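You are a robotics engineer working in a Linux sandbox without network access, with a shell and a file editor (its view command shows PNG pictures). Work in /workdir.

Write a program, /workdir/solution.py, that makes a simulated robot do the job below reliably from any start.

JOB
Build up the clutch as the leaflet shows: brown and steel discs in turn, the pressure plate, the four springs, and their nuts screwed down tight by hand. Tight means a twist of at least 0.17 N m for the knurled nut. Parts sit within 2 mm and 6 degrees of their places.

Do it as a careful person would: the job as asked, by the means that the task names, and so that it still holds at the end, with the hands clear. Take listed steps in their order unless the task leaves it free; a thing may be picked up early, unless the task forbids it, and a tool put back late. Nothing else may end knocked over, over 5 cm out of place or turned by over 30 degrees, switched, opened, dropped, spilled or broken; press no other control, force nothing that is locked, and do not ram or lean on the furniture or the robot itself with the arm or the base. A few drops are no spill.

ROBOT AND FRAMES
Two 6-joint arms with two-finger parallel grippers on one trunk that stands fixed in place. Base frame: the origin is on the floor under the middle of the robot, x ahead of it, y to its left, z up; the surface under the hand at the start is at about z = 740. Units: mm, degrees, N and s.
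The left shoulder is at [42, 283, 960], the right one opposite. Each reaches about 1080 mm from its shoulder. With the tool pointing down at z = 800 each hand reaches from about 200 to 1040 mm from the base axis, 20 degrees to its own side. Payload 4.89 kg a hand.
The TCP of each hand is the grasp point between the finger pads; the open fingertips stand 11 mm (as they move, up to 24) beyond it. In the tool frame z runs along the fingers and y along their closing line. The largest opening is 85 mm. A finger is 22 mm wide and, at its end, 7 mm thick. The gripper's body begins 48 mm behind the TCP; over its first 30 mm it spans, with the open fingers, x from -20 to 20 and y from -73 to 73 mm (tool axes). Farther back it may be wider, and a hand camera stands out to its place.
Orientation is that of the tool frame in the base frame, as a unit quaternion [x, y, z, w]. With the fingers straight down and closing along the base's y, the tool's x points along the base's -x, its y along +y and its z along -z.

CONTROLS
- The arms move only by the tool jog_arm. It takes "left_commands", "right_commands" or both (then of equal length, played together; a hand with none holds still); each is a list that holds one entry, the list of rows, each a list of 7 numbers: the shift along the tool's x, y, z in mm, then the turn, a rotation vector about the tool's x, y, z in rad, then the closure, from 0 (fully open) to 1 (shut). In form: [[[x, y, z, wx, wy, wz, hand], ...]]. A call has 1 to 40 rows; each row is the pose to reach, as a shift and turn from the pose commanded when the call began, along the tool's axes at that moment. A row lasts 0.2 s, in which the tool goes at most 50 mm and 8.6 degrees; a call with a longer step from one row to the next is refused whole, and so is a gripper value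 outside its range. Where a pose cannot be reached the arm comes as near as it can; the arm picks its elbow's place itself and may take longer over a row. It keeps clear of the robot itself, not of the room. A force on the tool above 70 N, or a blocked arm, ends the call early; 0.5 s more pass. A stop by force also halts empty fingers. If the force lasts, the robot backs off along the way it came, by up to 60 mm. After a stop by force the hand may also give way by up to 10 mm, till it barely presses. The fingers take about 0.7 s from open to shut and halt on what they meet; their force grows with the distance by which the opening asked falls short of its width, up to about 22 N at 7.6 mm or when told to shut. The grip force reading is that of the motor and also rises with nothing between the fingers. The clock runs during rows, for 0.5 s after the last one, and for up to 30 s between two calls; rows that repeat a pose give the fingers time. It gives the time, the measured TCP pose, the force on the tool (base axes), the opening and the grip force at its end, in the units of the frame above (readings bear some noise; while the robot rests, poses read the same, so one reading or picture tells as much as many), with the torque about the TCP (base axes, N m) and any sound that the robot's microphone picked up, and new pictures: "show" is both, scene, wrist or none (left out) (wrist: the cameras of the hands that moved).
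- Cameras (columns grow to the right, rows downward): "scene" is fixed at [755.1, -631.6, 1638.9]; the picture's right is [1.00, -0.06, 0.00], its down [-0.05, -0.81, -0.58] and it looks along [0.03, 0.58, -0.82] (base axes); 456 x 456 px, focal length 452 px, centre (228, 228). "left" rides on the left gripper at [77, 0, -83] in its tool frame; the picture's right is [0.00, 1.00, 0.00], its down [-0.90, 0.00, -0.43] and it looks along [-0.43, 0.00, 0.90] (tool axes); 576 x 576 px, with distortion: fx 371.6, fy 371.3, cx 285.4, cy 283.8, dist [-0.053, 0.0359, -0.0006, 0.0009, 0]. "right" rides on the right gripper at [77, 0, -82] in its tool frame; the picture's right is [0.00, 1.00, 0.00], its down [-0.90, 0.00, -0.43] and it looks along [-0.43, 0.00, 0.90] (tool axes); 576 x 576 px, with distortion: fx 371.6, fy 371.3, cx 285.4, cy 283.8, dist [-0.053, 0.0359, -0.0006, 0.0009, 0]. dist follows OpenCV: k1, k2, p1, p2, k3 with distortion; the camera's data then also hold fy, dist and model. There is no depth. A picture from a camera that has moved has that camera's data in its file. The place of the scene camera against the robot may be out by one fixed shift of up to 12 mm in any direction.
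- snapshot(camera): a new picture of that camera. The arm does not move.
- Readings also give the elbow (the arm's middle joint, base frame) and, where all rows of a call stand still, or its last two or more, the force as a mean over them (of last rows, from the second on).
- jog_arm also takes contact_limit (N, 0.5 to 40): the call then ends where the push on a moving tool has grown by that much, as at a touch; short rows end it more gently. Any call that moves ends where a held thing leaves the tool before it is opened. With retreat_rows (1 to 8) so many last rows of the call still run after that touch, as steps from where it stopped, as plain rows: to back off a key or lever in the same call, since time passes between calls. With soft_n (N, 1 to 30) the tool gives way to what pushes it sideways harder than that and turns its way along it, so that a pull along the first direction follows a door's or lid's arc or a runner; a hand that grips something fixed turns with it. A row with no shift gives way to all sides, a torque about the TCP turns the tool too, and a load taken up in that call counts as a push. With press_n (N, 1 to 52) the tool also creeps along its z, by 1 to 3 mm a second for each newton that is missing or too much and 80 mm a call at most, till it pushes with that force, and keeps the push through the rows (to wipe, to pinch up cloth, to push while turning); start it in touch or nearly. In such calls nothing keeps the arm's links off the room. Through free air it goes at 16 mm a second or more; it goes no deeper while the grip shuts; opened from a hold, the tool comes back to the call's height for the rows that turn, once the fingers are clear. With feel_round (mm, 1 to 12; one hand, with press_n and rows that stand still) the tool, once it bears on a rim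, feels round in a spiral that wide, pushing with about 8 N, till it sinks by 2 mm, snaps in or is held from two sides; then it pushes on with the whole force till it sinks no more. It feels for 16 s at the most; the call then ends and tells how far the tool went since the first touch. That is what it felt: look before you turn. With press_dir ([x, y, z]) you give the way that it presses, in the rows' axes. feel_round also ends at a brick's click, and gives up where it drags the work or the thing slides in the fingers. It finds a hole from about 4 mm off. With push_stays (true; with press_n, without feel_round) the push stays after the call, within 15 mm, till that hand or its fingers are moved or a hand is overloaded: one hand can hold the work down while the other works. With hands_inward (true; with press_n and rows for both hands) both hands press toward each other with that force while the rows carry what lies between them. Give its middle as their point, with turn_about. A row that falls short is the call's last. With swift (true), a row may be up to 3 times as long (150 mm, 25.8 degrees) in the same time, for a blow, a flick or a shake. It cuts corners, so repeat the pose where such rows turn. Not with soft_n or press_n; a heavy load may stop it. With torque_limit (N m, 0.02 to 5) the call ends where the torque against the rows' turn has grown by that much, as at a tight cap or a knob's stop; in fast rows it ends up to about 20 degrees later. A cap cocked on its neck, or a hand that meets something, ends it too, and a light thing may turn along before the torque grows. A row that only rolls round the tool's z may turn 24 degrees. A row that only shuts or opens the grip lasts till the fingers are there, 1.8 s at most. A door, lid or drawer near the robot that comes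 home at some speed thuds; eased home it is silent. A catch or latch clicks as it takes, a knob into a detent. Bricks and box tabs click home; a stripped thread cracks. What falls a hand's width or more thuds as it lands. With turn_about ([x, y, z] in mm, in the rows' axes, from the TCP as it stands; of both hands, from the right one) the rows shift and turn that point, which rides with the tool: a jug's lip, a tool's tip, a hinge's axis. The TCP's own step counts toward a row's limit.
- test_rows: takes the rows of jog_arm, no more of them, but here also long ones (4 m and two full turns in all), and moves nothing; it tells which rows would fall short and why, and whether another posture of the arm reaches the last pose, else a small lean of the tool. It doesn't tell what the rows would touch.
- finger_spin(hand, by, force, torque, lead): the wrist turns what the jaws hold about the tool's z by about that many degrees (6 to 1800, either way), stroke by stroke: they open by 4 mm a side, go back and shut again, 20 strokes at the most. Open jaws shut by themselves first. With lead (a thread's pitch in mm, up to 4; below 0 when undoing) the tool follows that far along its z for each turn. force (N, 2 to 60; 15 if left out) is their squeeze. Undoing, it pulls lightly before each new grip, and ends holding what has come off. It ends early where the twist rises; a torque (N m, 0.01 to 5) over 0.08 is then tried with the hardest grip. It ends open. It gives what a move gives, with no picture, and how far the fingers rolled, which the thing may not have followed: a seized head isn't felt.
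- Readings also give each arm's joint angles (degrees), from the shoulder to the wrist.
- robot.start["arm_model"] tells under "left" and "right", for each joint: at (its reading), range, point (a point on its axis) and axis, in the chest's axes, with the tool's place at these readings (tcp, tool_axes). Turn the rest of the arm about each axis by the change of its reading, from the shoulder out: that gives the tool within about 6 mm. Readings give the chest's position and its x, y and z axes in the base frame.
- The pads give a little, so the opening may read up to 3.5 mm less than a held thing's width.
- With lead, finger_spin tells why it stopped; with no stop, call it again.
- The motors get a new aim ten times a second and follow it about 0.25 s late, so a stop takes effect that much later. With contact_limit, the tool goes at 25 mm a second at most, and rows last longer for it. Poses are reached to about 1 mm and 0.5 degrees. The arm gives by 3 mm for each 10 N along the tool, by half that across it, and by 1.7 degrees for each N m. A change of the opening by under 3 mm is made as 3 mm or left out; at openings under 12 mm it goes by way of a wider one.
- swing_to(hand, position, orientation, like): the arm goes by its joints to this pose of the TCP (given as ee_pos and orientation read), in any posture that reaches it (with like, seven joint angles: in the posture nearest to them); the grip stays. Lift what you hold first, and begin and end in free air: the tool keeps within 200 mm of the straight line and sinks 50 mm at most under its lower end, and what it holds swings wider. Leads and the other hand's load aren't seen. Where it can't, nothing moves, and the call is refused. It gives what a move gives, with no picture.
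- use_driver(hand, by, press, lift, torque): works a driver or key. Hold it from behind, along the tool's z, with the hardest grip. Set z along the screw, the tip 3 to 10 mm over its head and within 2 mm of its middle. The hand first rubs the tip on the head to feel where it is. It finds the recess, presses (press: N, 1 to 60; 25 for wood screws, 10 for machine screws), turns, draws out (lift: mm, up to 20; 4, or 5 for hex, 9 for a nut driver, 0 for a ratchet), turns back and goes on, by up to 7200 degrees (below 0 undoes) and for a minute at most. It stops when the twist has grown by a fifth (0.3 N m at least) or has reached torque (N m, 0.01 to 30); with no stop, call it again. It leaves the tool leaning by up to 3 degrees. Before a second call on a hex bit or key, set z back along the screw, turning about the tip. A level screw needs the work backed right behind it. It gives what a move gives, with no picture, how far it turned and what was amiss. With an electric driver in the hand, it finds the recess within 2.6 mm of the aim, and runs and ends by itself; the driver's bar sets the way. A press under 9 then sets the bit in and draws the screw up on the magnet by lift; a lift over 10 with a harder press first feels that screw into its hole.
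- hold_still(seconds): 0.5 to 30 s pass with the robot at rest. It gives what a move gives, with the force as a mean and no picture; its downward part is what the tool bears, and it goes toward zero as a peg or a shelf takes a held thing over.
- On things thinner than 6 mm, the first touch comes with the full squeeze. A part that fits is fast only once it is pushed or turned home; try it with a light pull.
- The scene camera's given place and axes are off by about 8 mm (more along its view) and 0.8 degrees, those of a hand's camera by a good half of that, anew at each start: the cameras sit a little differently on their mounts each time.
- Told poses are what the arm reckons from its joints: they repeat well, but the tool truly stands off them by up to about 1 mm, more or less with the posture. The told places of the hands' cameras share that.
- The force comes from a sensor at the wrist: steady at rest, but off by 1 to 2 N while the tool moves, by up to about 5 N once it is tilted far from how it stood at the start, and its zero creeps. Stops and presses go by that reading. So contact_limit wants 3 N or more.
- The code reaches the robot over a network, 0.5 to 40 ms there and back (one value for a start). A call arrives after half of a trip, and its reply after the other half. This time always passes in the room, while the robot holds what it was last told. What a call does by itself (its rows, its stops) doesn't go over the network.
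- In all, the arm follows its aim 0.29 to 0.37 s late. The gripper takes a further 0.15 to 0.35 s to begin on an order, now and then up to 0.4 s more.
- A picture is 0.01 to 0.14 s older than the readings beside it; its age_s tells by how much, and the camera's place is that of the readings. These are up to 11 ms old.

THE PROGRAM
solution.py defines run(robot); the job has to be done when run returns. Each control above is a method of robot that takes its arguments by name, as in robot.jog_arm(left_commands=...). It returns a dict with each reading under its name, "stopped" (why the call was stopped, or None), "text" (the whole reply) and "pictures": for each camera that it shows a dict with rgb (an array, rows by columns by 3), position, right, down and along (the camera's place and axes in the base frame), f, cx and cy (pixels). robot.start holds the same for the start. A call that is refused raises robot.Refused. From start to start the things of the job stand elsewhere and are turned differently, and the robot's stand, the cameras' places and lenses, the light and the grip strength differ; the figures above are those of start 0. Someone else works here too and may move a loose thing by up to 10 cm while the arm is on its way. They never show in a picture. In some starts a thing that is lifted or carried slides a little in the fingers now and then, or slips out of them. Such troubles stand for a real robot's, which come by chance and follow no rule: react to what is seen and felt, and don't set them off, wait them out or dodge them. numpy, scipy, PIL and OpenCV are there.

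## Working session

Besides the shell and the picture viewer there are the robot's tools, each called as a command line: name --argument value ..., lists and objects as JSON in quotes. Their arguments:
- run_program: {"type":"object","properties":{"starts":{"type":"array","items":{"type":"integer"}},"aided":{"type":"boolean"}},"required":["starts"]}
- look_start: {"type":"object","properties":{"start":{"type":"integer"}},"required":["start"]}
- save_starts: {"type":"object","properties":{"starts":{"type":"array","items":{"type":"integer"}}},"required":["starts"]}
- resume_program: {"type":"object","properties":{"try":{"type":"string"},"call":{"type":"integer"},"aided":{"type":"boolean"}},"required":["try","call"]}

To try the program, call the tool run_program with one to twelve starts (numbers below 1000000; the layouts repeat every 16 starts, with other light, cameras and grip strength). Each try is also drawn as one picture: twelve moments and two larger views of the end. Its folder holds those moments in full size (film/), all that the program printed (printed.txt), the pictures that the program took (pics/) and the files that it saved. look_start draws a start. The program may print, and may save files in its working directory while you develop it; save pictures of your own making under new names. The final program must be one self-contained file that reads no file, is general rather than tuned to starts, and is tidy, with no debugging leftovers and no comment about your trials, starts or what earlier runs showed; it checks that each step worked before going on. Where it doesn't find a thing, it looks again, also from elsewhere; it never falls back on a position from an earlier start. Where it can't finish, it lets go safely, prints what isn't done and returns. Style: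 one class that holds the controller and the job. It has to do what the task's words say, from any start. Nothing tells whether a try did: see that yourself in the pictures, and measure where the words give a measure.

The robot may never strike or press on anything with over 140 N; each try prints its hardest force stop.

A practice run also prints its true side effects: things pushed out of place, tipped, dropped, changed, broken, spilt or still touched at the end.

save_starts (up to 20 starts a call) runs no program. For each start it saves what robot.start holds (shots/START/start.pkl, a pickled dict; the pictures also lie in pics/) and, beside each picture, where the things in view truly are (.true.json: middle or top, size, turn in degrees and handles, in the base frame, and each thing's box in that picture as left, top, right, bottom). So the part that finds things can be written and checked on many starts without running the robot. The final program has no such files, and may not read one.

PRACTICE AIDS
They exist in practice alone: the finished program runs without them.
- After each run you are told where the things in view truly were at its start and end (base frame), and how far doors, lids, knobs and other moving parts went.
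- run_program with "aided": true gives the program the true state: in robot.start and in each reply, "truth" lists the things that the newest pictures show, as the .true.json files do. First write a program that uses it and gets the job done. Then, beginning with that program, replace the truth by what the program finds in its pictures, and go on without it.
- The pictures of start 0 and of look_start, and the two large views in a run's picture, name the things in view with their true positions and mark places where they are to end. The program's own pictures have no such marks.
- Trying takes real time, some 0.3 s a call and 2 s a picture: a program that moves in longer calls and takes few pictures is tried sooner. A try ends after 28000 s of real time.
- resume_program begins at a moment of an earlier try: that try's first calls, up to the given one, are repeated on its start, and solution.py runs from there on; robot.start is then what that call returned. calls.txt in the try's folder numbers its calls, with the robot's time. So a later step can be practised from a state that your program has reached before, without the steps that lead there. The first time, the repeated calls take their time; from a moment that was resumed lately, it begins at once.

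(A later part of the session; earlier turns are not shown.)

```bash
cd /workdir; cat src/b_vision.py
```

```text
# ---------------------------------------------------------------- pictures

def camera_frame(picture):
    left, _, right = np.linalg.svd(np.array([picture["right"], picture["down"], picture["along"]]).T)
    return frame(left @ right, picture["position"])


def pixels(view, points):
    """Where points of the camera's frame show in the picture."""
    flat = points[..., :2] / np.maximum(points[..., 2:], 1.0)
    x, y = flat[..., 0], flat[..., 1]
    square = np.minimum(x * x + y * y, 1.5)
    k1, k2, p1, p2, k3 = view.dist
    gain = 1 + square * (k1 + square * (k2 + square * k3))
    return np.stack([x * gain + 2 * p1 * x * y + p2 * (square + 2 * x * x),
                     y * gain + 2 * p2 * x * y + p1 * (square + 2 * y * y)], -1) * view.focal + view.centre


def project(view, points):
    return pixels(view, apply(inv(view.camera), points))


def unproject(view, pixel, z):
    """The point at height z that shows at this pixel."""
    matrix = np.array([[view.focal[0], 0, view.centre[0]], [0, view.focal[1], view.centre[1]], [0, 0, 1]])
    flat = cv2.undistortPoints(np.array(pixel, float).reshape(1, 1, 2), matrix, view.dist)[0, 0]
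    way = view.camera[:3, :3] @ (*flat, 1)
    return view.camera[:3, 3] + way * (z - view.camera[2, 3]) / min(way[2], -1e-3)


def sample(layer, spots):
    spots = np.atleast_3d(spots).astype(np.float32) if spots.ndim == 3 else spots[None].astype(np.float32)
    return cv2.remap(layer, spots[..., 0], spots[..., 1], cv2.INTER_LINEAR)


def hull_mask(view, spots):
    mask = np.zeros(view.image.shape[:2], np.uint8)
    corners = cv2.convexHull(np.round(np.clip(spots, -2000, 2000) * 8).astype(np.int32))
    return cv2.fillConvexPoly(mask, corners, 1, shift=3)


def make_view(picture, tool, opening, mount, balance):
    """A hand camera's picture, freed of its colour cast and sorted into colours."""
    view = SimpleNamespace(image=(picture["rgb"] * balance).astype(np.float32), tool=tool, camera=tool @ mount,
                           opening=opening, focal=np.array([picture["f"], picture.get("fy", picture["f"])]),
                           centre=np.array([picture["cx"], picture["cy"]]),
                           dist=np.array(picture.get("dist", np.zeros(5)), float))
    blocks = gripper_blocks(opening) + [box((-20, 17), (-40, 40), (-48, -65))]
    gripper = np.max([hull_mask(view, pixels(view, apply(inv(mount), block))) for block in blocks], axis=0)
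    view.free = 1 - cv2.dilate(gripper, np.ones((7, 7), np.uint8)).astype(np.float32)
    view.free[:3] = view.free[-3:] = view.free[:, :3] = view.free[:, -3:] = 0
    smooth = cv2.GaussianBlur(view.image, (0, 0), 1.0).transpose(2, 0, 1)
    yellow = (smooth[1] - smooth[2]) / np.maximum(smooth[0] - smooth[2], 1)
    red, green, blue = np.log(smooth + 6)
    warm, light = red - blue, (red + green + blue) / 3
    bench = (warm < -0.12) & (view.free > 0)
    light -= np.median(light[bench] if bench.sum() > 5000 else light)
    colours = {"bench": bench & (light > -0.6),
               "dark": (light < -0.42) & (warm > -0.2) & (warm < 0.25),
               "steel": (light > -0.42) & (warm > -0.12) & (warm < 0.18),
               "brown": (warm > 0.18) & (warm < 0.9) & (red - green > 0.06),
               "spring": (green - blue > 0.3) & (yellow > 0.66),
               "nut": ((warm > 0.8) | (warm > 0.18) & (light > 0.3)) & (yellow < 0.62)}
    view.colour = {name: layer * view.free for name, layer in colours.items()}
    return view


def find_edges(view, spots, normals, mixes, reach):
    """How far along its normal an edge lies from each spot, and whether there is one."""
    steps = np.arange(-reach - 2, reach + 2.01, 0.5)
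    across = spots[:, None] + steps[:, None] * normals[:, None]
    along = (normals[:, ::-1] * (1, -1))[:, None]
    profile = sum(sample(view.image, across + k * along) for k in (-1, 0, 1)) / 3
    slope = 2 * gaussian_filter1d(profile, 1.5, axis=1, order=1, mode="nearest")
    strength = np.where(mixes.any(1)[:, None], np.einsum("nsc,nc->ns", slope, mixes), np.sqrt((slope ** 2).mean(2)))
    inner, offsets = strength[:, 1:-1], steps[1:-1]
    peaks = (inner >= strength[:, :-2]) & (inner > strength[:, 2:]) & (inner > 2.5) & (np.abs(offsets) <= reach)
    merit = peaks * np.sqrt(np.abs(inner)) * np.exp(-(offsets / reach) ** 2)
    rows, best = np.arange(len(spots)), merit.argmax(1)
    before, top, after = (strength[rows, best + k] for k in range(3))
    return offsets[best] + 0.25 * (before - after) / np.minimum(before - 2 * top + after, -1e-6), peaks.any(1)


def lay_over(view, rows, seen_at, masked=True):
    """The outline's rows that show in the picture, with their pixels and their normals there."""
    spots = pixels(view, apply(seen_at, rows[:, :3]))
    ways = pixels(view, apply(seen_at, rows[:, :3] + 0.5 * rows[:, 3:6])) - spots
    lengths = norm(ways, axis=1)
    shown = lengths > 0.15
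    if masked and len(rows):
        shown &= sample(view.free, spots)[0] > 0.99
    return rows[shown], spots[shown], ways[shown, ::-1] * (1, -1) / lengths[shown, None]


def fit(terms, spread, reaches):
    """Finds the unknowns that lay outlines on the edges of pictures.

    A term is a view, a function from the eye to an outline, a function from the unknowns to the outline's
    pose before the camera, and whether the gripper may hide it. The unknowns are near zero, within their
    spread. Returns them, the share of the points that lie on an edge, and the number of points in view.
    """
    spread = np.maximum(np.array(spread, float), 1e-6)
    unknowns, share, count = np.zeros(len(spread)), 0.0, 0
    for reach in reaches:
        misses, slopes, count = [], [], 0
        for view, outline, seen_at, masked in terms:
            pose = seen_at(unknowns)
            rows, spots, normals = lay_over(view, outline(inv(pose)[:3, 3]), pose, masked)
            count += len(rows)
            if len(rows):
                offsets, found = find_edges(view, spots, normals, rows[:, 6:], reach)
                moved = [pixels(view, apply(seen_at(unknowns + step), rows[found, :3])) - spots[found]
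                         for step in 1e-4 * np.eye(len(spread))]
                slopes.append(1e4 * np.einsum("knc,nc->nk", moved, normals[found]))
                misses.append(offsets[found])
        if count < 8:
            return unknowns, 0.0, count
        misses, slopes, change = np.concatenate(misses), np.vstack(slopes), np.zeros(len(spread))
        for _ in range(6):
            weights = 1 / (1 + ((slopes @ change - misses) / (reach / 4)) ** 2)
            change = np.linalg.solve(slopes.T @ (slopes * weights[:, None]) + np.diag(spread ** -2),
                                     slopes.T @ (weights * misses) - unknowns / spread ** 2)
        unknowns = unknowns + change
        share = (np.abs(slopes @ change - misses) < 1.0).sum() / count
    return unknowns, share, count


def fit_pose(views, outline, guess, spread, reaches, masked=True):
    """The pose near the guess at which an outline fits these views, and the share of it that fits."""
    terms = [(view, outline, lambda x, back=inv(view.camera): back @ nudged(guess, x), masked) for view in views]
    change, share, count = fit(terms, spread, reaches)
    return nudged(guess, change), share * min(1.0, count / 20)


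def map_points(z):
    cells = np.stack(np.meshgrid(*map(np.arange, MAP_SHAPE), indexing="ij"), -1)
    return np.dstack([MAP_ORIGIN + CELL * cells, np.full(MAP_SHAPE, z)])


def ring_mean(layer, seen, inner, outer):
    """The mean of a map's seen cells in a ring about each cell, and the share of the ring that was seen."""
    cells = np.arange(-int(outer / CELL), int(outer / CELL) + 1) * CELL
    radius = np.hypot(*np.meshgrid(cells, cells))
    kernel = ((radius >= inner) & (radius <= outer)).astype(np.float32)
    total, share = (cv2.filter2D(each, -1, kernel / kernel.sum(), borderType=cv2.BORDER_CONSTANT)
                    for each in (layer, seen))
    return total / np.maximum(share, 0.05), share


def round_things(view, colour, z, body, voids, least):
    """The places at height z about which a colour fills one ring and is missing from others."""
    points = map_points(z)
    spots = project(view, points)
    layer, seen = sample(view.colour[colour], spots), sample(view.free, spots)
    score, share = ring_mean(layer, seen, *body)
    for void in voids:
        score = score - ring_mean(layer, seen, *void)[0]
    score[share < 0.55] = 0
    places = []
    while score.max() > least:
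        places.append(points[np.unravel_index(score.argmax(), MAP_SHAPE)])
        score[norm(points - places[-1], axis=2) < 55] = 0
    return places


def best_yaw(view, kind, pose):
    """The pose turned about its axis so that tabs, teeth or holes lie where the picture shows them."""
    period, radii, z = {"brown": (30, (69.5, 71, 72), 3), "steel": (30, (50.7, 51.5, 52.3), 2),
                        "plate": (90, (24, 33, 35, 37, 46), PLATE_FACE)}[kind]
    points = np.array([arc(radius, z, 360)[:, :3] for radius in radii])
    spots = project(view, apply(pose, points))
    seen = sample(view.free, spots) > 0.99
    value = sample(view.image, spots) @ (LIGHT if kind == "plate" else NOT_BENCH)
    if not seen.any():
        return pose
    value = np.clip(value, *np.percentile(value[seen], (10, 90)))
    wave = ((value - value[seen].mean()) * seen) @ np.exp(2j * np.pi * (np.arange(360) + 0.5) / period)
    return pose @ frame(turn("z", np.angle(wave.sum()) * period / (2 * np.pi) - (45 if kind == "plate" else 0)))


def fit_large(view, kind, guess, leeway=10.0):
    """The pose of a disc or the plate that lies within the leeway of the guess, turned any way."""
    rims = {"brown": np.vstack([arc(53.75, 3, 60, -NOT_BENCH), arc(66.95, 3, 60, NOT_BENCH)]),
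            "steel": np.vstack([arc(52.0, 2, 60, -NOT_BENCH), arc(67.0, 2, 90, NOT_BENCH)]),
            "plate": PART_EDGES["plate"][:120]}[kind]
    scale = view.focal[0] / apart(view.camera, guess)
    reaches = np.maximum(3, scale * leeway * np.array([1, 0.8, 0.6, 0.45, 0.3]))
    pose, _ = fit_pose([view], lambda eye: rims, guess, (10, 10, 2, 0.04, 0.04, 0), reaches)
    return fit_pose([view], lambda eye: part_outline(kind, eye), best_yaw(view, kind, pose),
                    (5, 5, 5, 0.1, 0.1, 0.1), (6, 5, 4, 3, 2, 2))


def find_large(view, kind, bench):
    """The poses of the discs of one kind, or of the plate, that lie on the bench or its rails."""
    if kind == "plate":
        places, z = round_things(view, "dark", bench + PLATE_FACE, (14, 58), [(72, 84)], 0.55), bench
    else:
        places, z = round_things(view, kind, bench + 11, (56, 65), [(36, 46), (78, 86)], 0.35), bench + 9
    fits = [fit_large(view, kind, frame(None, (*place[:2], z))) for place in places]
    return [pose for pose, share in fits if share > 0.6 and abs(pose[2, 3] - z) < 25]


def small_hull(view, kind, pose):
    return hull_mask(view, project(view, apply(pose, rim_points(kind))))


def find_small(view, kind, floor):
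    """The poses of the springs or nuts that stand or lie at the height of the floor."""
    layer = cv2.morphologyEx((view.colour[kind] > 0).astype(np.uint8), cv2.MORPH_CLOSE, np.ones((3, 3), np.uint8))
    radius, height = RADIUS[kind], HEIGHT[kind]
    poses = []
    for contour in cv2.findContours(layer, cv2.RETR_EXTERNAL, cv2.CHAIN_APPROX_NONE)[0]:
        if len(contour) < 20:
            continue
        blob = cv2.dilate(hull_mask(view, contour[:, 0]), np.ones((3, 3), np.uint8))
        pixel = np.argwhere(blob).mean(0)[::-1]
        guesses = [frame(None, unproject(view, pixel, floor + height / 2) - (0, 0, height / 2))]
        guesses += [frame(turn("z", yaw) @ turn("y", 90), unproject(view, pixel, floor + radius))
                    @ frame(None, (0, 0, -height / 2)) for yaw in range(0, 180, 15)]
        hulls = [small_hull(view, kind, guess) * (view.free > 0) for guess in guesses]
        overlaps = np.array([(hull & blob).sum() / (hull | blob).sum() for hull in hulls])
        if overlaps.max() < 0.55:
            continue
        fits = []
        for index, spread in ((0, (5, 5, 0.05, 0, 0, 0)), (1 + overlaps[1:].argmax(), (0.05, 5, 5, 0.2, 0, 0))):
            pose, share = fit_pose([view], lambda eye: small_outline(kind, eye), guesses[index], spread, (6, 4, 3, 2))
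            hull = small_hull(view, kind, pose) * (view.free > 0)
            overlap = (hull & blob).sum() / (hull | blob).sum()
            fits.append((overlap + 0.5 * share + (0.1 if index == 0 else 0), overlap, pose))
        _, overlap, pose = max(fits, key=lambda each: each[0])
        if overlap > 0.7:
            poses.append(pose)
    return poses


def find_mount(view, told):
    """Where the camera sits in the tool frame, from the open finger pads in its picture."""
    rows = pad_outline(view.opening)
    _, _, normals = lay_over(view, rows, inv(told), masked=False)
    grey = cv2.GaussianBlur(view.image.mean(2), (0, 0), 2.0)
    slopes = [cv2.Sobel(grey, -1, dx, 1 - dx) for dx in (1, 0)]
    steps = np.arange(-12, 12.1, 0.8)
    shifts = box(steps, steps, steps)
    spots = pixels(view, apply(inv(told), rows[:, :3]) - shifts[:, None])
    across = sum(sample(slope, spots) * normals[:, axis] for axis, slope in enumerate(slopes))
    sign = rows[:, 6:].sum(1)
    merit = np.clip(np.where(sign == 0, np.abs(across), across * sign), -80, 80).sum(1)
    guess = told @ frame(None, shifts[merit.argmax()])
    change, share, _ = fit([(view, lambda eye: rows, lambda x: inv(nudged(guess, x)), False)],
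                           (5, 5, 5, 0.02, 0.02, 0.02), (5, 4, 3, 2, 2))
    return nudged(guess, change), share


def find_balance(view, mount):
    """The gains of red, green and blue that make the light sides of the fingers grey."""
    half, tip = view.opening / 2, fingertip(view.opening)
    side = box((11,), half + np.linspace(2.5, 5.5, 5), tip - np.linspace(4, 34, 30))
    white = np.median(sample(view.image, pixels(view, apply(inv(mount), np.vstack([side, side * (1, -1, 1)]))))[0], 0)
    return white.mean() / np.maximum(white, 1)


def find_jig(view, bench):
    """The places where the basket may stand, the likeliest first."""
    places = round_things(view, "steel", bench + 55, (0, 62), [(98, 112)], 0.45)
    sides = [project(view, place + arc(125, -55, 36)[:, :3]) for place in places]
    return [frame(None, (*place[:2], bench)) for place, spots in zip(places, sides)
            if sample(view.colour["bench"], spots).sum() > 0.7 * sample(view.free, spots).sum()]


def fit_jig(view, guess):
    """The jig's pose from a picture taken above it, given its place within two centimetres."""
    shifts = box(np.arange(-20, 20.1, 0.8), np.arange(-20, 20.1, 0.8), (0,))
    grey = cv2.GaussianBlur(view.image.mean(2), (0, 0), 1.0)
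    merit = sum(weight * sample(grey, project(view, apply(guess, arc(radius, z, 24)[:, :3] + shifts[:, None]))).mean(1)
                for weight, radius, z in ((1, 5, 59), (-1.5, 10, 56), (0.5, 20, 50)))
    centred = guess @ frame(None, shifts[merit.argmax()])
    fits = [fit_pose([view], jig_outline, centred @ frame(turn("z", yaw)), (2, 2, 1, 0, 0, 0.05), (5, 3, 2))
            for yaw in range(-45, 45, 5)]
    return fit_pose([view], jig_outline, max(fits, key=lambda each: each[1])[0], (2, 2, 2, 0, 0, 0.05), (4, 3, 2, 2))


def calibrate(views, mount, jig):
    """Refines the camera's mount and the jig's pose, and finds how far the fingers stand off the told TCP."""
    def offset(x):
        return frame(None, (x[6], x[7], 0))

    def placed(x):
        return nudged(jig, (*x[8:11], 0, 0, x[11]))

    terms = [(view, jig_outline, lambda x, tool=view.tool: inv(tool @ offset(x) @ nudged(mount, x)) @ placed(x), True)
             for view in views]
    terms += [(view, lambda eye, view=view: pad_outline(view.opening), lambda x: inv(nudged(mount, x)), False)
              for view in views]
    found, share, _ = fit(terms, (2, 2, 2, 0.01, 0.01, 0.01, 1, 1, 3, 3, 3, 0.02), (6, 5, 4, 3, 2, 2))
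    return nudged(mount, found), offset(found), placed(found), share


def colour_share(view, colour, points):
    """The share of these points at which a colour shows, of those that are in view; a half if none is."""
    spots = project(view, points)
    return (sample(view.colour[colour], spots).sum() + 0.5) / (sample(view.free, spots).sum() + 1)


def behind_posts(view, jig, pose):
    """Whether a place shows in the picture where the basket's posts do."""
    way = apply(inv(jig), np.linspace(pose[:3, 3], view.camera[:3, 3], 80))
    return bool(((norm(way[:, :2], axis=1) < 60) & (way[:, 2] < STUD_TOP + 10)).any())


def outdated(thing, view, seen):
    """Whether a view shows a known thing anew, or the bare bench in its place."""
    if any(other.kind == thing.kind and apart(other.pose, thing.pose) < 1.5 * RADIUS[thing.kind] for other in seen):
        return True
    body = arc(WALL_MIDDLE.get(thing.kind, RADIUS[thing.kind] / 2), 2, 24)[:, :3]
    return colour_share(view, "bench", apply(thing.pose, body)) > 0.7


def fit_closer(view, thing, far_view):
    """The pose of a thing from close by, or None. A small one may stand higher than the far view took it to."""
    kind, guesses = thing.kind, [thing.pose]
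    spread = (2, 2, 1, 0.01, 0.01, 0.03)
    if kind in SMALL:
        spread = (2, 2, 0.05, 0, 0, 0) if tilt_of(thing.pose) < 45 else (0.05, 2, 2, 0.1, 0, 0)
        if far_view:
            way = far_view.camera[:3, 3] - thing.pose[:3, 3]
            guesses.append(frame(None, way * (RAIL_TOP - 1) / way[2]) @ thing.pose)
    fits = [fit_pose([view], lambda eye: part_outline(kind, eye), guess, spread, (8, 5, 3, 2)) for guess in guesses]
    pose, share = max(fits, key=lambda each: each[1] + (0.15 if each is fits[0] else 0))
    return pose if share > 0.5 else None


def fit_held(view, kind, held, slack):
    """The pose in the tool frame of a held part that may have slid or drooped, and the share of it that fits.

    The pads fix it along the closing line; slack is how far it may be off in the ways that gravity doesn't move it.
    """
    grip = frame(None, (0, 0, fingertip(WIDTH[kind]) - 4))
    before = inv(view.camera) @ view.tool
    if kind in DISCS:
        spread = (slack, slack, 1.5, 0.05, 0.02, slack / 60)
        starts = [(0, 0, 0, np.radians(droop) * np.sign(held[1, 3]), 0, 0) for droop in (0, 3, 6, 9, 12, 15, -3)]
    else:
        spread = (slack, slack, 2, slack / 40, 0.05, 0.1 if kind == "plate" else 0)
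        starts = [(0, 0, drop, 0, 0, 0) for drop in (0, 3, 6, 9, 12, 15)]

    def outline(eye):
        rows = part_outline(kind, eye)
        return rows * (1, 1, 1, 1, 1, 1, 0, 0, 0) if kind == "steel" else rows

    fits = []
    for start in starts:
        def pose(x, start=start):
            return nudged(grip, np.add(x, start)) @ inv(grip) @ held

        change, share, _ = fit([(view, outline, lambda x: before @ pose(x), kind not in SMALL)], spread, (6, 4, 3, 2, 2))
        fits.append((pose(change), share))
    return max(fits, key=lambda each: each[1] + (0.03 if each is fits[0] else 0))


def find_in_basket(view, kind, jig, seat):
    """The pose of a disc or the plate that lies in or on the basket, or None. Its seat is that high."""
    eye = apply(inv(jig), view.camera[:3, 3])
    if kind == "brown":
        def lining(pose):
            shown = LINING[in_sight(apply(inv(jig) @ pose, LINING[:, :3]), eye, in_jig)]
            return fit_pose([view], lambda eye: shown, pose, (4, 4, 6, 0.08, 0.08, 0), (10, 8, 6, 4, 3, 2))

        fits = [lining(raised(jig, height)) for height in (seat, (seat + BASKET_TOP) / 2, BASKET_TOP)]
        pose, share = lining(max(fits, key=lambda each: each[1])[0])
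        if share > 0.5 and pose[2, 3] < jig[2, 3] + HUB_TOP:
            return pose
    places = [(0, 0, height) for height in (seat + 4, HUB_TOP, BASKET_TOP, 82, POST_TOP, STUD_TOP)]
    places += [*arc(8, BASKET_TOP - 2, 8)[:, :3]]
    fits = [fit_large(view, kind, jig @ frame(None, place), 6) for place in places]
    pose, share = max(fits, key=lambda each: each[1])
    if share > 0.6:
        return pose
    ring = np.vstack([arc(radius, seat, 120)[:, :3] for radius in range(56, 67, 2)])
    covered = colour_share(view, "brown", apply(jig, ring[in_sight(ring, eye, in_jig)])) < 0.02
    return raised(jig, seat) if kind == "steel" and covered else None


def height_on_post(view, kind, foot, heights):
    """How high over the foot of a post a spring or a nut sits on it, or None if none does."""
    fits = [fit_pose([view], lambda eye: small_outline(kind, eye), raised(foot, height),
                     (0.3, 0.3, 4, 0, 0, 0), (8, 6, 4, 3, 2), masked=False) for height in heights]
    pose, share = max(fits, key=lambda each: each[1])
    top = apply(pose, arc(RADIUS[kind] - 2, HEIGHT[kind] - 1, 24)[:, :3])
    return pose[2, 3] - foot[2, 3] if share > 0.4 and colour_share(view, kind, top) > 0.5 else None
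```

```bash
cd /workdir; sed -n 1,320p src/c_robot.py
```

```text
# ---------------------------------------------------------------- the robot and its job

class ClutchBuilder:
    TRAVEL = 180.0
    MAX_STRETCH, MAX_ROLL = 812.0, 160.0
    PARK = {"left": (560, 520, 1080), "right": (560, -520, 1080)}
    LOOKOUTS = {"left": ((720, 400, 1130), (720, 80, 1130)), "right": ((720, -380, 1130), (720, -100, 1130))}
    SURVEYS = (((0, 0, 0), 0), ((-60, 130, 0), 40), ((60, -130, -60), -30), ((-120, 0, 40), 0))

    # Heights: of the fingertips over a part's underside, and of the underside over the bench when the part
    # hovers over its place, how low it is then taken, and how low it has to get to be let go.
    GRIP_HEIGHT = {"brown": -5.0, "steel": -5.0, "plate": 13.0, "spring": 13.0, "nut": 1.5}
    HOVER = {"brown": BASKET_TOP + 0.5, "steel": BASKET_TOP + 5.5, "plate": 112.0, "spring": 112.0, "nut": 112.0}
    LOWERING = {"plate": (57.0, 67.0), "spring": (78.0, 88.0), "nut": (102.0, 107.0)}
    TORQUE = 0.27

    def __init__(self, robot):
        self.robot = robot
        self.reading = robot.start
        self.shoulder = {hand: np.add(robot.start["chest position"], robot.start["arm_model"][hand]["point"][0])
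                         for hand in HANDS}
        self.closure = dict.fromkeys(HANDS, 0.0)
        self.offset = {hand: np.eye(4) for hand in HANDS}
        self.mount, self.balance = {}, {}
        self.bench = 740.0
        self.bare = np.zeros(MAP_SHAPE, np.float32)
        self.jig = None
        self.things, self.vacated, self.tried, self.mounted = [], [], [], []
        self.load = None
        self.trouble = None

    # ------------------------------------------------------------ moving

    def tool(self, hand):
        rotation = Rotation.from_quat(self.reading[hand + "_orientation"]).as_matrix()
        return frame(rotation, self.reading[hand + "_ee_pos"]) @ self.offset[hand]

    def opening(self, hand):
        return self.reading[hand + "_opening"]

    def posture(self, hand, pose):
        """The arm's stretch from shoulder to wrist, its heading and the roll of its last joint."""
        side = 133.0 if hand == "left" else -133.0
        wrist = pose[:3, 3] - 242 * pose[:3, 2] - self.shoulder[hand]
        heading = np.arctan2(wrist[1], wrist[0]) + np.arcsin(side / np.hypot(*wrist[:2]))
        normal = np.array([-np.sin(heading), np.cos(heading), 0])
        link = np.cross(pose[:3, 2], normal)
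        link /= norm(link)
        roll = np.arctan2(link @ pose[:3, 1] * -1, link @ pose[:3, 0] * -1)
        return norm(wrist + side * normal - 100 * link), np.degrees(heading), np.degrees(roll)

    def strain(self, hand, pose, lift):
        """How awkward it is to reach a pose from that far above; infinite where the arm cannot."""
        stretch, _, roll = self.posture(hand, raised(pose, lift))
        stretch = max(stretch, self.posture(hand, pose)[0])
        if stretch > self.MAX_STRETCH or abs(roll) > self.MAX_ROLL:
            return np.inf
        return abs(roll) / 30 + max(0.0, stretch - 795) / 4

    def within_reach(self, hand, pose):
        """The pose, drawn towards the shoulder as far as the arm needs."""
        pose = pose.copy()
        while (excess := self.posture(hand, pose)[0] - self.MAX_STRETCH - 2) > 0:
            inwards = self.shoulder[hand][:2] - pose[:2, 3]
            pose[:2, 3] += inwards / norm(inwards) * (excess + 0.2)
        return pose

    def path(self, hand, start, end, pace):
        """Poses from start to end, turning the way round that the last joint allows."""
        ends = []
        for pose in (start, end):
            axis = np.cross(DOWN[2], pose[:3, 2])
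            lean = axis * np.arccos(np.clip(-pose[2, 2], -1, 1)) / max(norm(axis), 1e-9)
            heading = self.posture(hand, pose)[1]
            yaw = yaw_of(Rotation.from_rotvec(-lean).as_matrix() @ pose[:3, :3] @ DOWN)
            ends.append(np.r_[pose[:3, 3], lean, heading + wrap(yaw - heading)])
        change = ends[1] - ends[0]
        count = max(1, norm(change[:3]) / pace, (np.degrees(norm(change[3:6])) + abs(change[6])) / 7.5)
        return [self.within_reach(hand, frame(Rotation.from_rotvec(each[3:6]).as_matrix() @ turn("z", each[6]) @ DOWN,
                                              each[:3]))
                for each in np.linspace(ends[0], ends[1], int(np.ceil(count)) + 1)[1:]]

    def row(self, hand, pose):
        step = self.offset[hand] @ inv(self.tool(hand)) @ pose @ inv(self.offset[hand])
        return [*map(float, step[:3, 3]), *map(float, Rotation.from_matrix(step[:3, :3]).as_rotvec()),
                self.closure[hand]]

    def jog(self, hand, rows, **options):
        """Plays rows; tells whether they ran to their end."""
        self.reading = self.robot.jog_arm(**{hand + "_commands": [rows]}, **options)
        return not self.reading["stopped"]

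    def move(self, hand, *targets, pace=40.0, **options):
        """Goes through poses on straight lines; tells whether nothing stopped the hand."""
        ends = [self.tool(hand), *targets]
        poses = [pose for start, end in zip(ends, ends[1:]) for pose in self.path(hand, start, end, pace)]
        while poses:
            rows = []
            while poses and len(rows) < 38 and angle_between(self.tool(hand), poses[0]) < 160:
                rows.append(self.row(hand, poses.pop(0)))
            if not self.jog(hand, rows + rows[-1:], **options):
                return False
        return True

    def settle(self, hand, target, tolerance=0.35):
        """Takes out what error remains. The joints stick on small steps, so each try comes anew from one side."""
        for _ in range(4):
            error = self.tool(hand)[:3, 3] - target[:3, 3]
            if norm(error * (1, 1, 0.5)) < tolerance and angle_between(self.tool(hand), target) < 0.45:
                break
            self.move(hand, frame(None, (-1.5, 1.5, 2)) @ target, target, pace=10)

    def travel(self, hand, target, pace=40.0):
        """Goes up, over everything on the bench, and down to a pose."""
        start = self.tool(hand)
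        over = [raised(pose, max(0.0, self.bench + self.TRAVEL - pose[2, 3])) for pose in (start, target)]
        return self.move(hand, *over, target, pace=pace)

    def open_to(self, hand, opening):
        self.closure[hand] = float(np.clip(1 - opening / 85, 0, 1))
        self.jog(hand, [[0.0] * 6 + [self.closure[hand]]] * 3)

    def park(self, hand):
        target = tool_frame(self.PARK[hand])
        if apart(self.tool(hand), target) > 10:
            self.travel(hand, target)

    def take_turn(self, hand):
        self.park("right" if hand == "left" else "left")

    # ------------------------------------------------------------ looking

    def look(self, hand):
        picture = self.robot.snapshot(camera=hand)["pictures"][hand]
        seen = picture, self.tool(hand), self.opening(hand)
        if hand not in self.mount:
            told = inv(self.tool(hand)) @ camera_frame(picture)
            view = make_view(*seen, told, np.ones(3))
            mount, share = find_mount(view, told)
            self.mount[hand] = mount if share > 0.6 else told
            self.balance[hand] = find_balance(view, self.mount[hand])
        return make_view(*seen, self.mount[hand], self.balance[hand])

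    def look_from(self, hand, pose):
        self.take_turn(hand)
        self.travel(hand, pose)
        if self.closure[hand]:
            self.open_to(hand, 85)
        return self.look(hand)

    def inspect(self, yaw=-25):
        """A view of the whole basket."""
        return self.look_from("left", tool_frame(self.jig[:3, 3] + (-20, 10, 160), yaw))

    def off_jig(self, pose):
        return norm(pose[:2, 3] - self.jig[:2, 3])

    def on_jig(self, pose):
        return self.off_jig(pose) < 80 and pose[2, 3] > self.bench + 35

    def take_stock(self, view):
        """Brings the list of loose parts and the map of the bare bench up to date; returns the parts seen."""
        seen = [SimpleNamespace(kind=kind, pose=pose) for kind in RADIUS
                for pose in (find_small if kind in SMALL else find_large)(view, kind, self.bench)
                if min(norm(pose[:2, 3] - shoulder[:2]) for shoulder in self.shoulder.values()) < 1080]
        if self.jig is not None:
            seen = [thing for thing in seen if self.off_jig(thing.pose) > 80
                    and not (thing.kind in SMALL and behind_posts(view, self.jig, thing.pose))]
        self.things = [thing for thing in self.things if not outdated(thing, view, seen)] + seen
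        spots = project(view, map_points(self.bench))
        self.bare = np.where(sample(view.free, spots) > 0.99, sample(view.colour["bench"], spots), self.bare)
        return seen

    def survey(self, shift, yaw):
        views = []
        for hand in reversed(HANDS):
            for place in self.LOOKOUTS[hand]:
                views.append(self.look_from(hand, tool_frame(np.add(place, shift), yaw)))
                self.take_stock(views[-1])
        return views

    def stock(self, kind):
        """The loose parts of a kind; where none is known, the bench is searched."""
        for survey in (None, *self.SURVEYS):
            if survey:
                self.survey(*survey)
            things = [thing for thing in self.things if thing.kind == kind]
            if things:
                return things
        raise RuntimeError(f"no {NAMES[kind]} was found")

    def find_again(self, hand, thing):
        """Looks at a thing from above; returns the view and the nearest thing of its kind in it, if any."""
        self.forget(thing)
        for height, yaw in ((200, 0), (330, 40)):
            view = self.look_from(hand, tool_frame((thing.pose[0, 3] - 20, thing.pose[1, 3], self.bench + height), yaw))
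            alike = [other for other in self.take_stock(view)
                     if other.kind == thing.kind and apart(other.pose, thing.pose) < 130]
            if alike:
                break
        return view, min(alike, key=lambda other: apart(other.pose, thing.pose), default=None)

    def forget(self, *things):
        self.things = [thing for thing in self.things if all(thing is not other for other in things)]

    def locate_jig(self):
        """Finds the basket and, from all round it, measures its pose and the left hand's camera."""
        for survey in self.SURVEYS:
            for guess in [place for view in self.survey(*survey)[::-1] for place in find_jig(view, self.bench)][:3]:
                view = self.look_from("left", tool_frame(guess[:3, 3] + (-15, 0, self.TRAVEL)))
                jig, share = fit_jig(view, guess)
                if share < 0.5:
                    continue
                views = []
                for yaw in (-25, -135, -80, 30, 110):
                    self.move("left", tool_frame(jig[:3, 3] + (-20, 10, 160), yaw))
                    views.append(self.look("left"))
                mount, offset, jig, share = calibrate(views, self.mount["left"], jig)
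                if share > 0.6:
                    self.mount["left"], self.offset["left"] = mount, self.offset["left"] @ offset
                    self.jig, self.bench = jig, jig[2, 3]
                    return
        raise RuntimeError("the basket was not found")

    # ------------------------------------------------------------ planning

    def obstacles(self, target=None):
        """Upright cylinders round the jig and the loose parts other than the target."""
        close_work = target is not None and self.on_jig(target.pose) and target.kind not in SMALL
        rows = [(0, 0, 80, 37), (0, 0, 68, HUB_TOP)]
        rows += [(x, y, 3.1, BASKET_TOP) for x, y in arc(71, 0, 72)[:, :2]]
        rows += [(x, y, 13, RAIL_TOP) for x, y in around(4, line((72, -72, 0), (72, 60, 0), 12))[:, :2]]
        rows += [(*post, *size) for post in POSTS
                 for size in (((6.3, POST_TOP), (3.2, STUD_TOP)) if close_work else ((12, STUD_TOP + 3),))]
        if "plate" in self.mounted:
            rows.append((0, 0, 13, self.seat_height() + HEIGHT["plate"]))
        rows = [(*apply(self.jig, (x, y, 0))[:2], radius, self.bench + top) for x, y, radius, top in rows]
        for thing in self.things:
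            if thing is not target:
                rims = apply(thing.pose, rim_points(thing.kind))
                middle = rims.mean(0)
                rows.append((*middle[:2], norm(rims[:, :2] - middle[:2], axis=1).max(), rims[:, 2].max()))
        return np.array(rows)

    def seat_height(self):
        """How high the discs in the basket reach."""
        return FLANGE + 0.3 + sum(HEIGHT[kind] for kind in self.mounted if kind in DISCS)

    def grasps(self, thing):
        """The poses in which the tool can hold a thing, each with a cost."""
        kind, tip = thing.kind, fingertip(WIDTH[thing.kind])
        floor = apply(thing.pose, rim_points(kind))[:, 2].min() + 0.5
        if kind in DISCS:
            floor = self.bench + (HUB_TOP + 1.5 if self.on_jig(thing.pose) else -2.5)
            wall = [tool_frame((WALL_MIDDLE[kind], 0, 0), yaw, lean) @ frame(turn("x", skew))
                    @ frame(None, (0, 0, -self.GRIP_HEIGHT[kind] - 0.19 * lean))
                    for yaw in (-90, 90) for lean in (0, 8, 16, 24) for skew in (0, -5, 5, -10, 10, -15, 15)]
            spots = [(thing.pose @ frame(turn("z", angle)) @ spot, 3 * tilt_of(spot))
                     for angle in range(0, 360, 30) for spot in wall]
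        elif kind in SMALL and tilt_of(thing.pose) > 45:
            middle, along = apply(thing.pose, (0, 0, HEIGHT[kind] / 2)), np.arctan2(*thing.pose[1::-1, 2])
            spots = [(tool_frame(middle, np.degrees(along) + yaw, lean) @ frame(None, (0, 0, 5)), cost)
                     for yaw in (0, 180) for lean, cost in ((45, 0), (0, 100))]
        else:
            spots = [(thing.pose @ tool_frame((0, 0, self.GRIP_HEIGHT[kind] + 0.19 * lean), yaw, lean), lean / 2)
                     for yaw in range(0, 360, 15) for lean in (0, 3, 5, 7, 9, 12, 16, 20, 25)]
        for spot, cost in spots:
            rise = max(0.0, floor - apply(spot, box((-11, 11), (-18, 18), (0,)))[:, 2].min())
            if rise < 5:
                yield raised(spot, rise) @ frame(None, (0, 0, -tip)), cost + rise

    def best_goal(self, hand, held, site):
        """The least awkward pose of the tool that brings a held thing to one of a site's seats, and its cost."""
        best = np.inf, None
        for goal in (seat @ inv(held) for seat in site.seats):
            cost = self.strain(hand, goal, site.lift) if goal[2, 2] < 0 and tilt_of(goal) < site.lean else np.inf
            if cost < best[0]:
                best = min(best, (cost + site.cost(goal), goal), key=lambda each: each[0])
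        return best

    @staticmethod
    def crowding(pose, kind, obstacles):
        """What it costs to have the hand, opened for this kind, among obstacles."""
        gap = clearance(apply(pose, gripper_cloud(WIDTH[kind] + 16)), obstacles)
        return np.inf if gap < 1.5 else max(0.0, 12 - gap) ** 2 / 5

    def best_grasp(self, hand, thing, site=None, view=None):
        """The best pose to take a thing in so that it can go on to a site, and its cost."""
        obstacles, options = self.obstacles(thing), []
        soles = box(np.linspace(-14, 14, 8), (-26, -22, -18, -15, 15, 18, 22, 26), (fingertip(20) - 2,))
        for grasp, cost in self.grasps(thing):
            cost += self.strain(hand, grasp, 20)
            if cost < np.inf:
                cost += self.crowding(grasp, thing.kind, obstacles) + angle_between(grasp, self.tool(hand)) / 90
                if view and thing.kind in (*DISCS, "nut"):
                    cost += 30 * (1 - colour_share(view, "bench", apply(grasp, soles)))
                cost += sum(10 for old in self.tried if apart(old, grasp) < 8 and angle_between(old, grasp) < 10)
                options.append((cost, grasp))
        best = np.inf, None
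        for cost, grasp in sorted(options, key=lambda each: each[0]):
            if cost < best[0]:
                cost += self.best_goal(hand, inv(grasp) @ thing.pose, site)[0] if site else 0
                best = min(best, (cost, grasp), key=lambda each: each[0])
        return best

    def jig_site(self, kind, post):
        """The poses in which a part may hover over its place."""
        def between_posts(goal):
            closing = yaw_of(inv(self.jig) @ goal)
            return 0.0 if kind in SMALL or abs(wrap(closing, 90)) < 10 else np.inf

        step = 10 if kind in SMALL else 30 if kind in DISCS else 90
        seats = [self.jig @ frame(turn("z", yaw), (*post, self.HOVER[kind])) for yaw in range(0, 360, step)]
        return SimpleNamespace(seats=seats, lift=45 if kind in DISCS else 3, lean=14, cost=between_posts)

    def free_places(self, kind, obstacles):
        """Places that both hands may reach and where a part of this kind has room, the best first."""
        def gaps(places):
```

```bash
cd /workdir; sed -n 320,640p src/c_robot.py
```

```text
        def gaps(places):
            return (norm(places[:, None, :2] - obstacles[:, :2], axis=2) - obstacles[:, 2]).min(1) - RADIUS[kind]

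        bare = ring_mean(self.bare, np.ones_like(self.bare), 0, RADIUS[kind] + 14)[0][::4, ::4].ravel()
        places = map_points(self.bench)[::4, ::4].reshape(-1, 3)
        far = np.max([norm(places[:, :2] - self.shoulder[hand][:2], axis=1) for hand in HANDS], axis=0)
        far -= WALL_MIDDLE.get(kind, 0) / 2
        merit = np.minimum(gaps(places), 45) + 200 * bare - np.maximum(0, far - 860) / 3 - far / 50
        merit[(gaps(places) < 4) | (bare < 0.85) | (far > 960) | (places[:, 0] < 590 + RADIUS[kind] / 2)] = -np.inf
        found = []
        while merit.max() > -np.inf and len(found) < 12:
            found.append(places[merit.argmax()])
            merit[norm(places - found[-1], axis=1) < 20] = -np.inf
        rails = [place for place in self.vacated if kind not in SMALL and gaps(place[None])[0] > 4]
        return found + sorted(rails, key=lambda place: place[0] + place[1])

    def bench_sites(self, thing, onward=None):
        """Sites to set a thing down at, upright, from which the left hand can take it onward."""
        kind, obstacles = thing.kind, self.obstacles(thing)
        tilts = (22, -22, 158, -158, 90) if kind in SMALL and tilt_of(thing.pose) > 45 else (0,)
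        middle = frame(None, (0, 0, HEIGHT[kind] / 2))
        for place in self.free_places(kind, obstacles):
            there = SimpleNamespace(kind=kind, pose=frame(None, place))
            if onward is None or self.best_grasp("left", there, onward)[0] < np.inf:
                seats = [there.pose @ middle @ frame(turn("z", yaw) @ turn("y", tilt)) @ inv(middle)
                         for yaw in range(0, 360, 15) for tilt in tilts]
                yield SimpleNamespace(seats=seats, lift=50, lean=30,
                                      cost=lambda goal: self.crowding(goal, kind, obstacles))

    # ------------------------------------------------------------ handling

    def holds(self, hand, kind):
        return abs(self.opening(hand) - WIDTH[kind] + 1) < 4

    def load_pose(self):
        return self.tool(self.load.hand) @ self.load.held

    def pick(self, hand, thing, site):
        """Takes a thing up so that it can go on to a site; tells whether the hand holds it."""
        kind = thing.kind
        view, thing = (None, thing) if self.on_jig(thing.pose) else self.find_again(hand, thing)
        grasp = self.best_grasp(hand, thing, site, view)[1] if thing else None
        if grasp is None:
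            return False
        self.tried.append(grasp)
        held, above = inv(grasp) @ thing.pose, 25 if kind in DISCS else 35
        self.closure[hand] = 1 - (WIDTH[kind] + 16) / 85
        self.travel(hand, raised(grasp, above))
        pose = fit_closer(self.look(hand), thing, view)
        if pose is None:
            return False
        grasp = pose @ inv(held)
        self.settle(hand, raised(grasp, above), 0.6)
        self.move(hand, grasp, pace=4, contact_limit=5)
        if apart(self.tool(hand), grasp) < (6 if kind in DISCS else 2.5):
            self.open_to(hand, 0)
        if not self.holds(hand, kind):
            self.open_to(hand, WIDTH[kind] + 16)
            self.move(hand, raised(self.tool(hand), 45), pace=12)
            return False
        self.forget(thing)
        if kind in DISCS and tilt_of(pose) < 2 and abs(pose[2, 3] - self.bench - RAIL_TOP) < 4:
            self.vacated.append(pose[:3, 3])
        self.load = SimpleNamespace(hand=hand, kind=kind, held=inv(self.tool(hand)) @ pose)
        return self.move(hand, raised(self.tool(hand), 45), pace=12) and self.holds(hand, kind)

    def in_hand(self, slack=0.2):
        """Measures how the load sits in the fingers now; tells whether it is still there."""
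        load = self.load
        seen, share = fit_held(self.look(load.hand), load.kind, load.held, slack)
        if not self.holds(load.hand, load.kind) or share < 0.4:
            return False
        slid = apart(load.held, seen) > 1.5 or abs(yaw_of(inv(load.held) @ seen)) > 1.2
        if slid or slack >= 1 or load.kind not in DISCS:
            load.held = seen
        return True

    def haul(self, target):
        """Takes the load to a pose of the tool, low over the bench and high near the basket."""
        hand, held = self.load.hand, self.load.held
        heights = (150, 65) if self.load.kind in DISCS else (127, 50)
        poses = [self.tool(hand), *self.path(hand, self.tool(hand), target, 30)]
        poses = [raised(pose, self.bench - (pose @ held)[2, 3]
                        + np.interp(min(self.off_jig(pose), self.off_jig(pose @ held)), (165, 225), heights))
                 for pose in poses]
        return self.move(hand, *poses, target, pace=30) and self.holds(hand, self.load.kind)

    def lower(self, height, pace, limit):
        """Lowers the load till it touches or its underside is that high."""
        self.move(self.load.hand, raised(self.tool(self.load.hand), self.bench + height - self.load_pose()[2, 3]),
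                  pace=pace, contact_limit=limit)

    def let_go(self):
        hand, kind, self.load = self.load.hand, self.load.kind, None
        self.open_to(hand, WIDTH[kind] + 12)
        self.move(hand, raised(self.tool(hand), 50), pace=15)

    def put_down(self, site):
        """Sets the load down at a site on the bench; tells whether it got there."""
        hand = self.load.hand
        goal = self.best_goal(hand, self.load.held, site)[1]
        if goal is None or not self.haul(raised(goal, 22)) or apart(self.tool(hand), raised(goal, 22)) > 10:
            return False
        self.move(hand, raised(goal, -3), pace=1.5, contact_limit=3)
        self.things.append(SimpleNamespace(kind=self.load.kind, pose=frame(None, (goal @ self.load.held)[:3, 3])))
        self.let_go()
        return True

    def empty_hand(self):
        """Sets down whatever is left of the load."""
        hand, kind = self.load.hand, self.load.kind
        for site in self.bench_sites(SimpleNamespace(kind=kind, pose=self.load_pose())):
            if not self.holds(hand, kind) or self.put_down(site):
                break
        if self.load and self.holds(hand, kind):
            self.lower(-3, 3, 4)
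        if self.load:
            self.let_go()

    def recover(self):
        """After a mishap with the load, frees the hand and looks where the part has got to."""
        hand = self.load.hand
        self.trouble = self.load_pose()
        self.empty_hand()
        self.take_stock(self.look_from(hand, tool_frame((*self.tool(hand)[:2, 3] - (30, 0), self.bench + 330))))

    def relay(self, thing, onward):
        """Sets a thing upright where the left hand can take it; tells whether there was a way to try."""
        hands = [hand for hand in HANDS if self.best_grasp(hand, thing)[0] < np.inf]
        for site in self.bench_sites(thing, onward) if hands else ():
            cost, hand = min((self.best_grasp(hand, thing, site)[0], hand) for hand in hands)
            if cost < np.inf:
                if self.pick(hand, thing, site):
                    self.put_down(site)
                return True
        return False

    def carry(self, site):
        """Brings the left hand's load over its place, making up for any slide; tells whether it is there."""
        goal = self.best_goal("left", self.load.held, site)[1] if self.in_hand(1.0) else None
        if goal is None or not self.haul(raised(goal, 15)):
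            return False
        seat = goal @ self.load.held
        for tolerance in np.linspace(0.6, 1.6, 6):
            if not self.in_hand():
                return False
            goal, error = seat @ inv(self.load.held), self.load_pose()[:3, 3] - seat[:3, 3]
            if max(norm(error * (1, 1, 0.5)), angle_between(self.tool("left"), goal)) < tolerance:
                return True
            self.move("left", raised(goal, 5), goal, pace=4, contact_limit=6)
            self.settle("left", goal)
        return False

    def fetch(self, kind, site):
        """Does the next thing towards getting a part over its place; tells whether the left hand has it there."""
        things = self.stock(kind)
        options = [(self.best_grasp("left", thing, site)[0], thing) for thing in things]
        options.sort(key=lambda each: (each[0] if self.trouble is None else apart(each[1].pose, self.trouble),
                                       -each[1].pose[1, 3]))
        for cost, thing in options:
            if cost < np.inf:
                return self.pick("left", thing, site) and self.carry(site)
            if self.relay(thing, site):
                return False
        self.forget(*things)
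        return False

    # ------------------------------------------------------------ the job

    def spin(self, angle):
        """Turns a nut on; tells whether it has come up tight."""
        self.reading = self.robot.finger_spin(hand="left", by=angle, lead=1.0, force=15, torque=self.TORQUE)
        self.closure["left"] = float(np.clip(1 - self.opening("left") / 85, 0, 1))
        return "torque asked" in (self.reading["stopped"] or "")

    def put_in(self):
        """Lets the load go in its place; lifts it off again if it doesn't go down."""
        kind, start = self.load.kind, self.tool("left")
        if kind in self.LOWERING:
            aim, enough = self.LOWERING[kind]
            self.lower(aim + 6, 3, 5)
            self.lower(aim, 1.5, 4)
            if kind == "nut":
                self.jog("left", [[0.0] * 6 + [1.0]] * 4, press_n=4)
            if self.load_pose()[2, 3] > self.bench + enough:
                self.move("left", raised(start, 10), pace=5)
                return
        if kind == "nut":
            self.spin(450)
        self.let_go()

    def wipe(self, pose):
        """Turns a disc that hangs on the hub or the walls with the shut fingertips till it drops."""
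        local = inv(self.jig) @ pose
        sweep = np.linspace(12, -12, 13) * (1 if wrap(yaw_of(local), 30) > 0 else -1)
        tips = tool_frame((58.5, 0, 90), 90) @ frame(None, (0, 0, -fingertip(0)))
        strokes = [[self.jig @ frame(turn("z", side + angle)) @ tips @ frame(turn("z", roll)) for angle in sweep]
                   for side in range(0, 360, 90) for roll in (0, 180)]
        stroke = min(strokes, key=lambda each: max(self.strain("left", end, 30) for end in each[::6])
                     + 2 * apply(inv(pose), each[6][:3, 3])[2])
        self.open_to("left", 0)
        self.travel("left", stroke[0])
        self.move("left", raised(stroke[0], HUB_TOP - 90), pace=1.5, contact_limit=3)
        depth = self.tool("left")[2, 3] - stroke[0][2, 3] - 1
        self.move("left", *(raised(each, depth) for each in stroke), contact_limit=20)
        self.move("left", raised(self.tool("left"), 55), pace=15)

    def flat_part_sits(self, kind):
        """Tells whether a disc or the plate lies in its place; one that lies amiss is eased in or noted."""
        for yaw in (-25, 20, -60, -25, 20):
            pose = find_in_basket(self.inspect(yaw), kind, self.jig, self.seat_height())
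            if pose is None:
                if yaw > 0:
                    return False
            elif abs(pose[2, 3] - self.bench - self.seat_height()) < 3 and tilt_of(pose) < 2.5:
                return True
            elif self.best_grasp("left", SimpleNamespace(kind=kind, pose=pose))[0] < np.inf:
                self.things.append(SimpleNamespace(kind=kind, pose=pose))
                self.trouble = pose
                return False
            elif kind in DISCS:
                self.wipe(pose)
        raise RuntimeError(f"a {NAMES[kind]} is stuck on the basket")

    def small_part_sits(self, kind, post):
        """Tells whether a spring or a nut is on its post; one that lies amiss on the plate is noted."""
        foot, face = self.jig @ frame(None, (*post, 0)), self.seat_height() + PLATE_FACE + 0.7
        for yaw in (-25, 20):
            view = self.inspect(yaw)
            height = height_on_post(view, kind, foot, (face, 82, POST_TOP) if kind == "spring" else (NUT_SEAT, 104))
            if height is not None and height < (face + 4 if kind == "spring" else STUD_TOP - 2):
                return True
            strays = [raised(foot, height)] if height is not None else [
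                pose for pose in find_small(view, kind, self.bench + face)
                if self.off_jig(pose) < 72 and norm(apply(inv(self.jig), pose[:3, 3])[:2] - POSTS, axis=1).min() > 12]
            if strays:
                self.things.append(SimpleNamespace(kind=kind, pose=strays[0]))
                self.trouble = strays[0]
                break
        return False

    def mount_part(self, kind, post=(0, 0)):
        """Puts a part of this kind in its place and sees that it sits there."""
        site = self.jig_site(kind, post)
        self.trouble, self.tried = None, []
        for _ in range(16):
            arrived = self.fetch(kind, site)
            if arrived:
                self.put_in()
            if self.load:
                self.recover()
            if arrived or self.trouble is not None:
                self.forget(*(thing for thing in self.things if self.on_jig(thing.pose)))
                if self.small_part_sits(kind, post) if kind in SMALL else self.flat_part_sits(kind):
                    self.mounted.append(kind)
                    return
        raise RuntimeError(f"a {NAMES[kind]} could not be put in its place")

    def tighten(self, post):
        """Screws a started nut down till it twice stops at the torque, at the foot of its thread."""
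        foot = self.jig @ frame(None, (*post, 0))
        grips = [tool_frame(foot[:3, 3] + (0, 0, NUT_SEAT + 9.5), yaw, lean) @ frame(None, (0, 0, 7 - fingertip(24)))
                 for lean in range(13) for yaw in (-15, -5, -25, 5, -35)]
        grip = next((pose for pose in grips if self.strain("left", pose, 3) < np.inf), grips[-5])
        self.open_to("left", WIDTH["nut"] + 12)
        self.travel("left", raised(grip, 25))
        stops = 0
        for _ in range(14):
            self.move("left", raised(grip, 3), grip, pace=4, contact_limit=8)
            self.settle("left", grip, 0.6)
            height = height_on_post(self.look("left"), "nut", foot, (NUT_SEAT, 104))
            if stops > 1 and height is not None and height < NUT_SEAT + 2.2:
                self.move("left", raised(grip, 45), pace=15)
                return
            stops = stops + 1 if self.spin(720) else 0
            if self.opening("left") < WIDTH["nut"] + 8:
                self.open_to("left", WIDTH["nut"] + 12)
        raise RuntimeError("a nut did not come down tight")

    def build(self):
        """Does the job step by step; where it cannot go on, it frees the hands and tells what is left."""
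        steps = [("find the basket", self.locate_jig, ())]
        steps += [(f"lay {NAMES[kind]} (disc {i + 1})", self.mount_part, (kind,)) for i, kind in enumerate(STACK)]
        steps += [("lay the pressure plate", self.mount_part, ("plate",))]
        steps += [(f"set spring {i + 1}", self.mount_part, ("spring", post)) for i, post in enumerate(POSTS)]
        for i, post in enumerate(POSTS):
            steps += [(f"start nut {i + 1}", self.mount_part, ("nut", post)), (f"tighten nut {i + 1}", self.tighten, (post,))]
        try:
            while steps:
                steps[0][1](*steps[0][2])
                steps.pop(0)
            print("The clutch is built up.")
        except (RuntimeError, self.robot.Refused) as error:
            print(f"Stopped: {error}. Not done: {', '.join(step[0] for step in steps)}.")
        if self.load:
            self.empty_hand()
        for hand in HANDS:
            self.park(hand)
```

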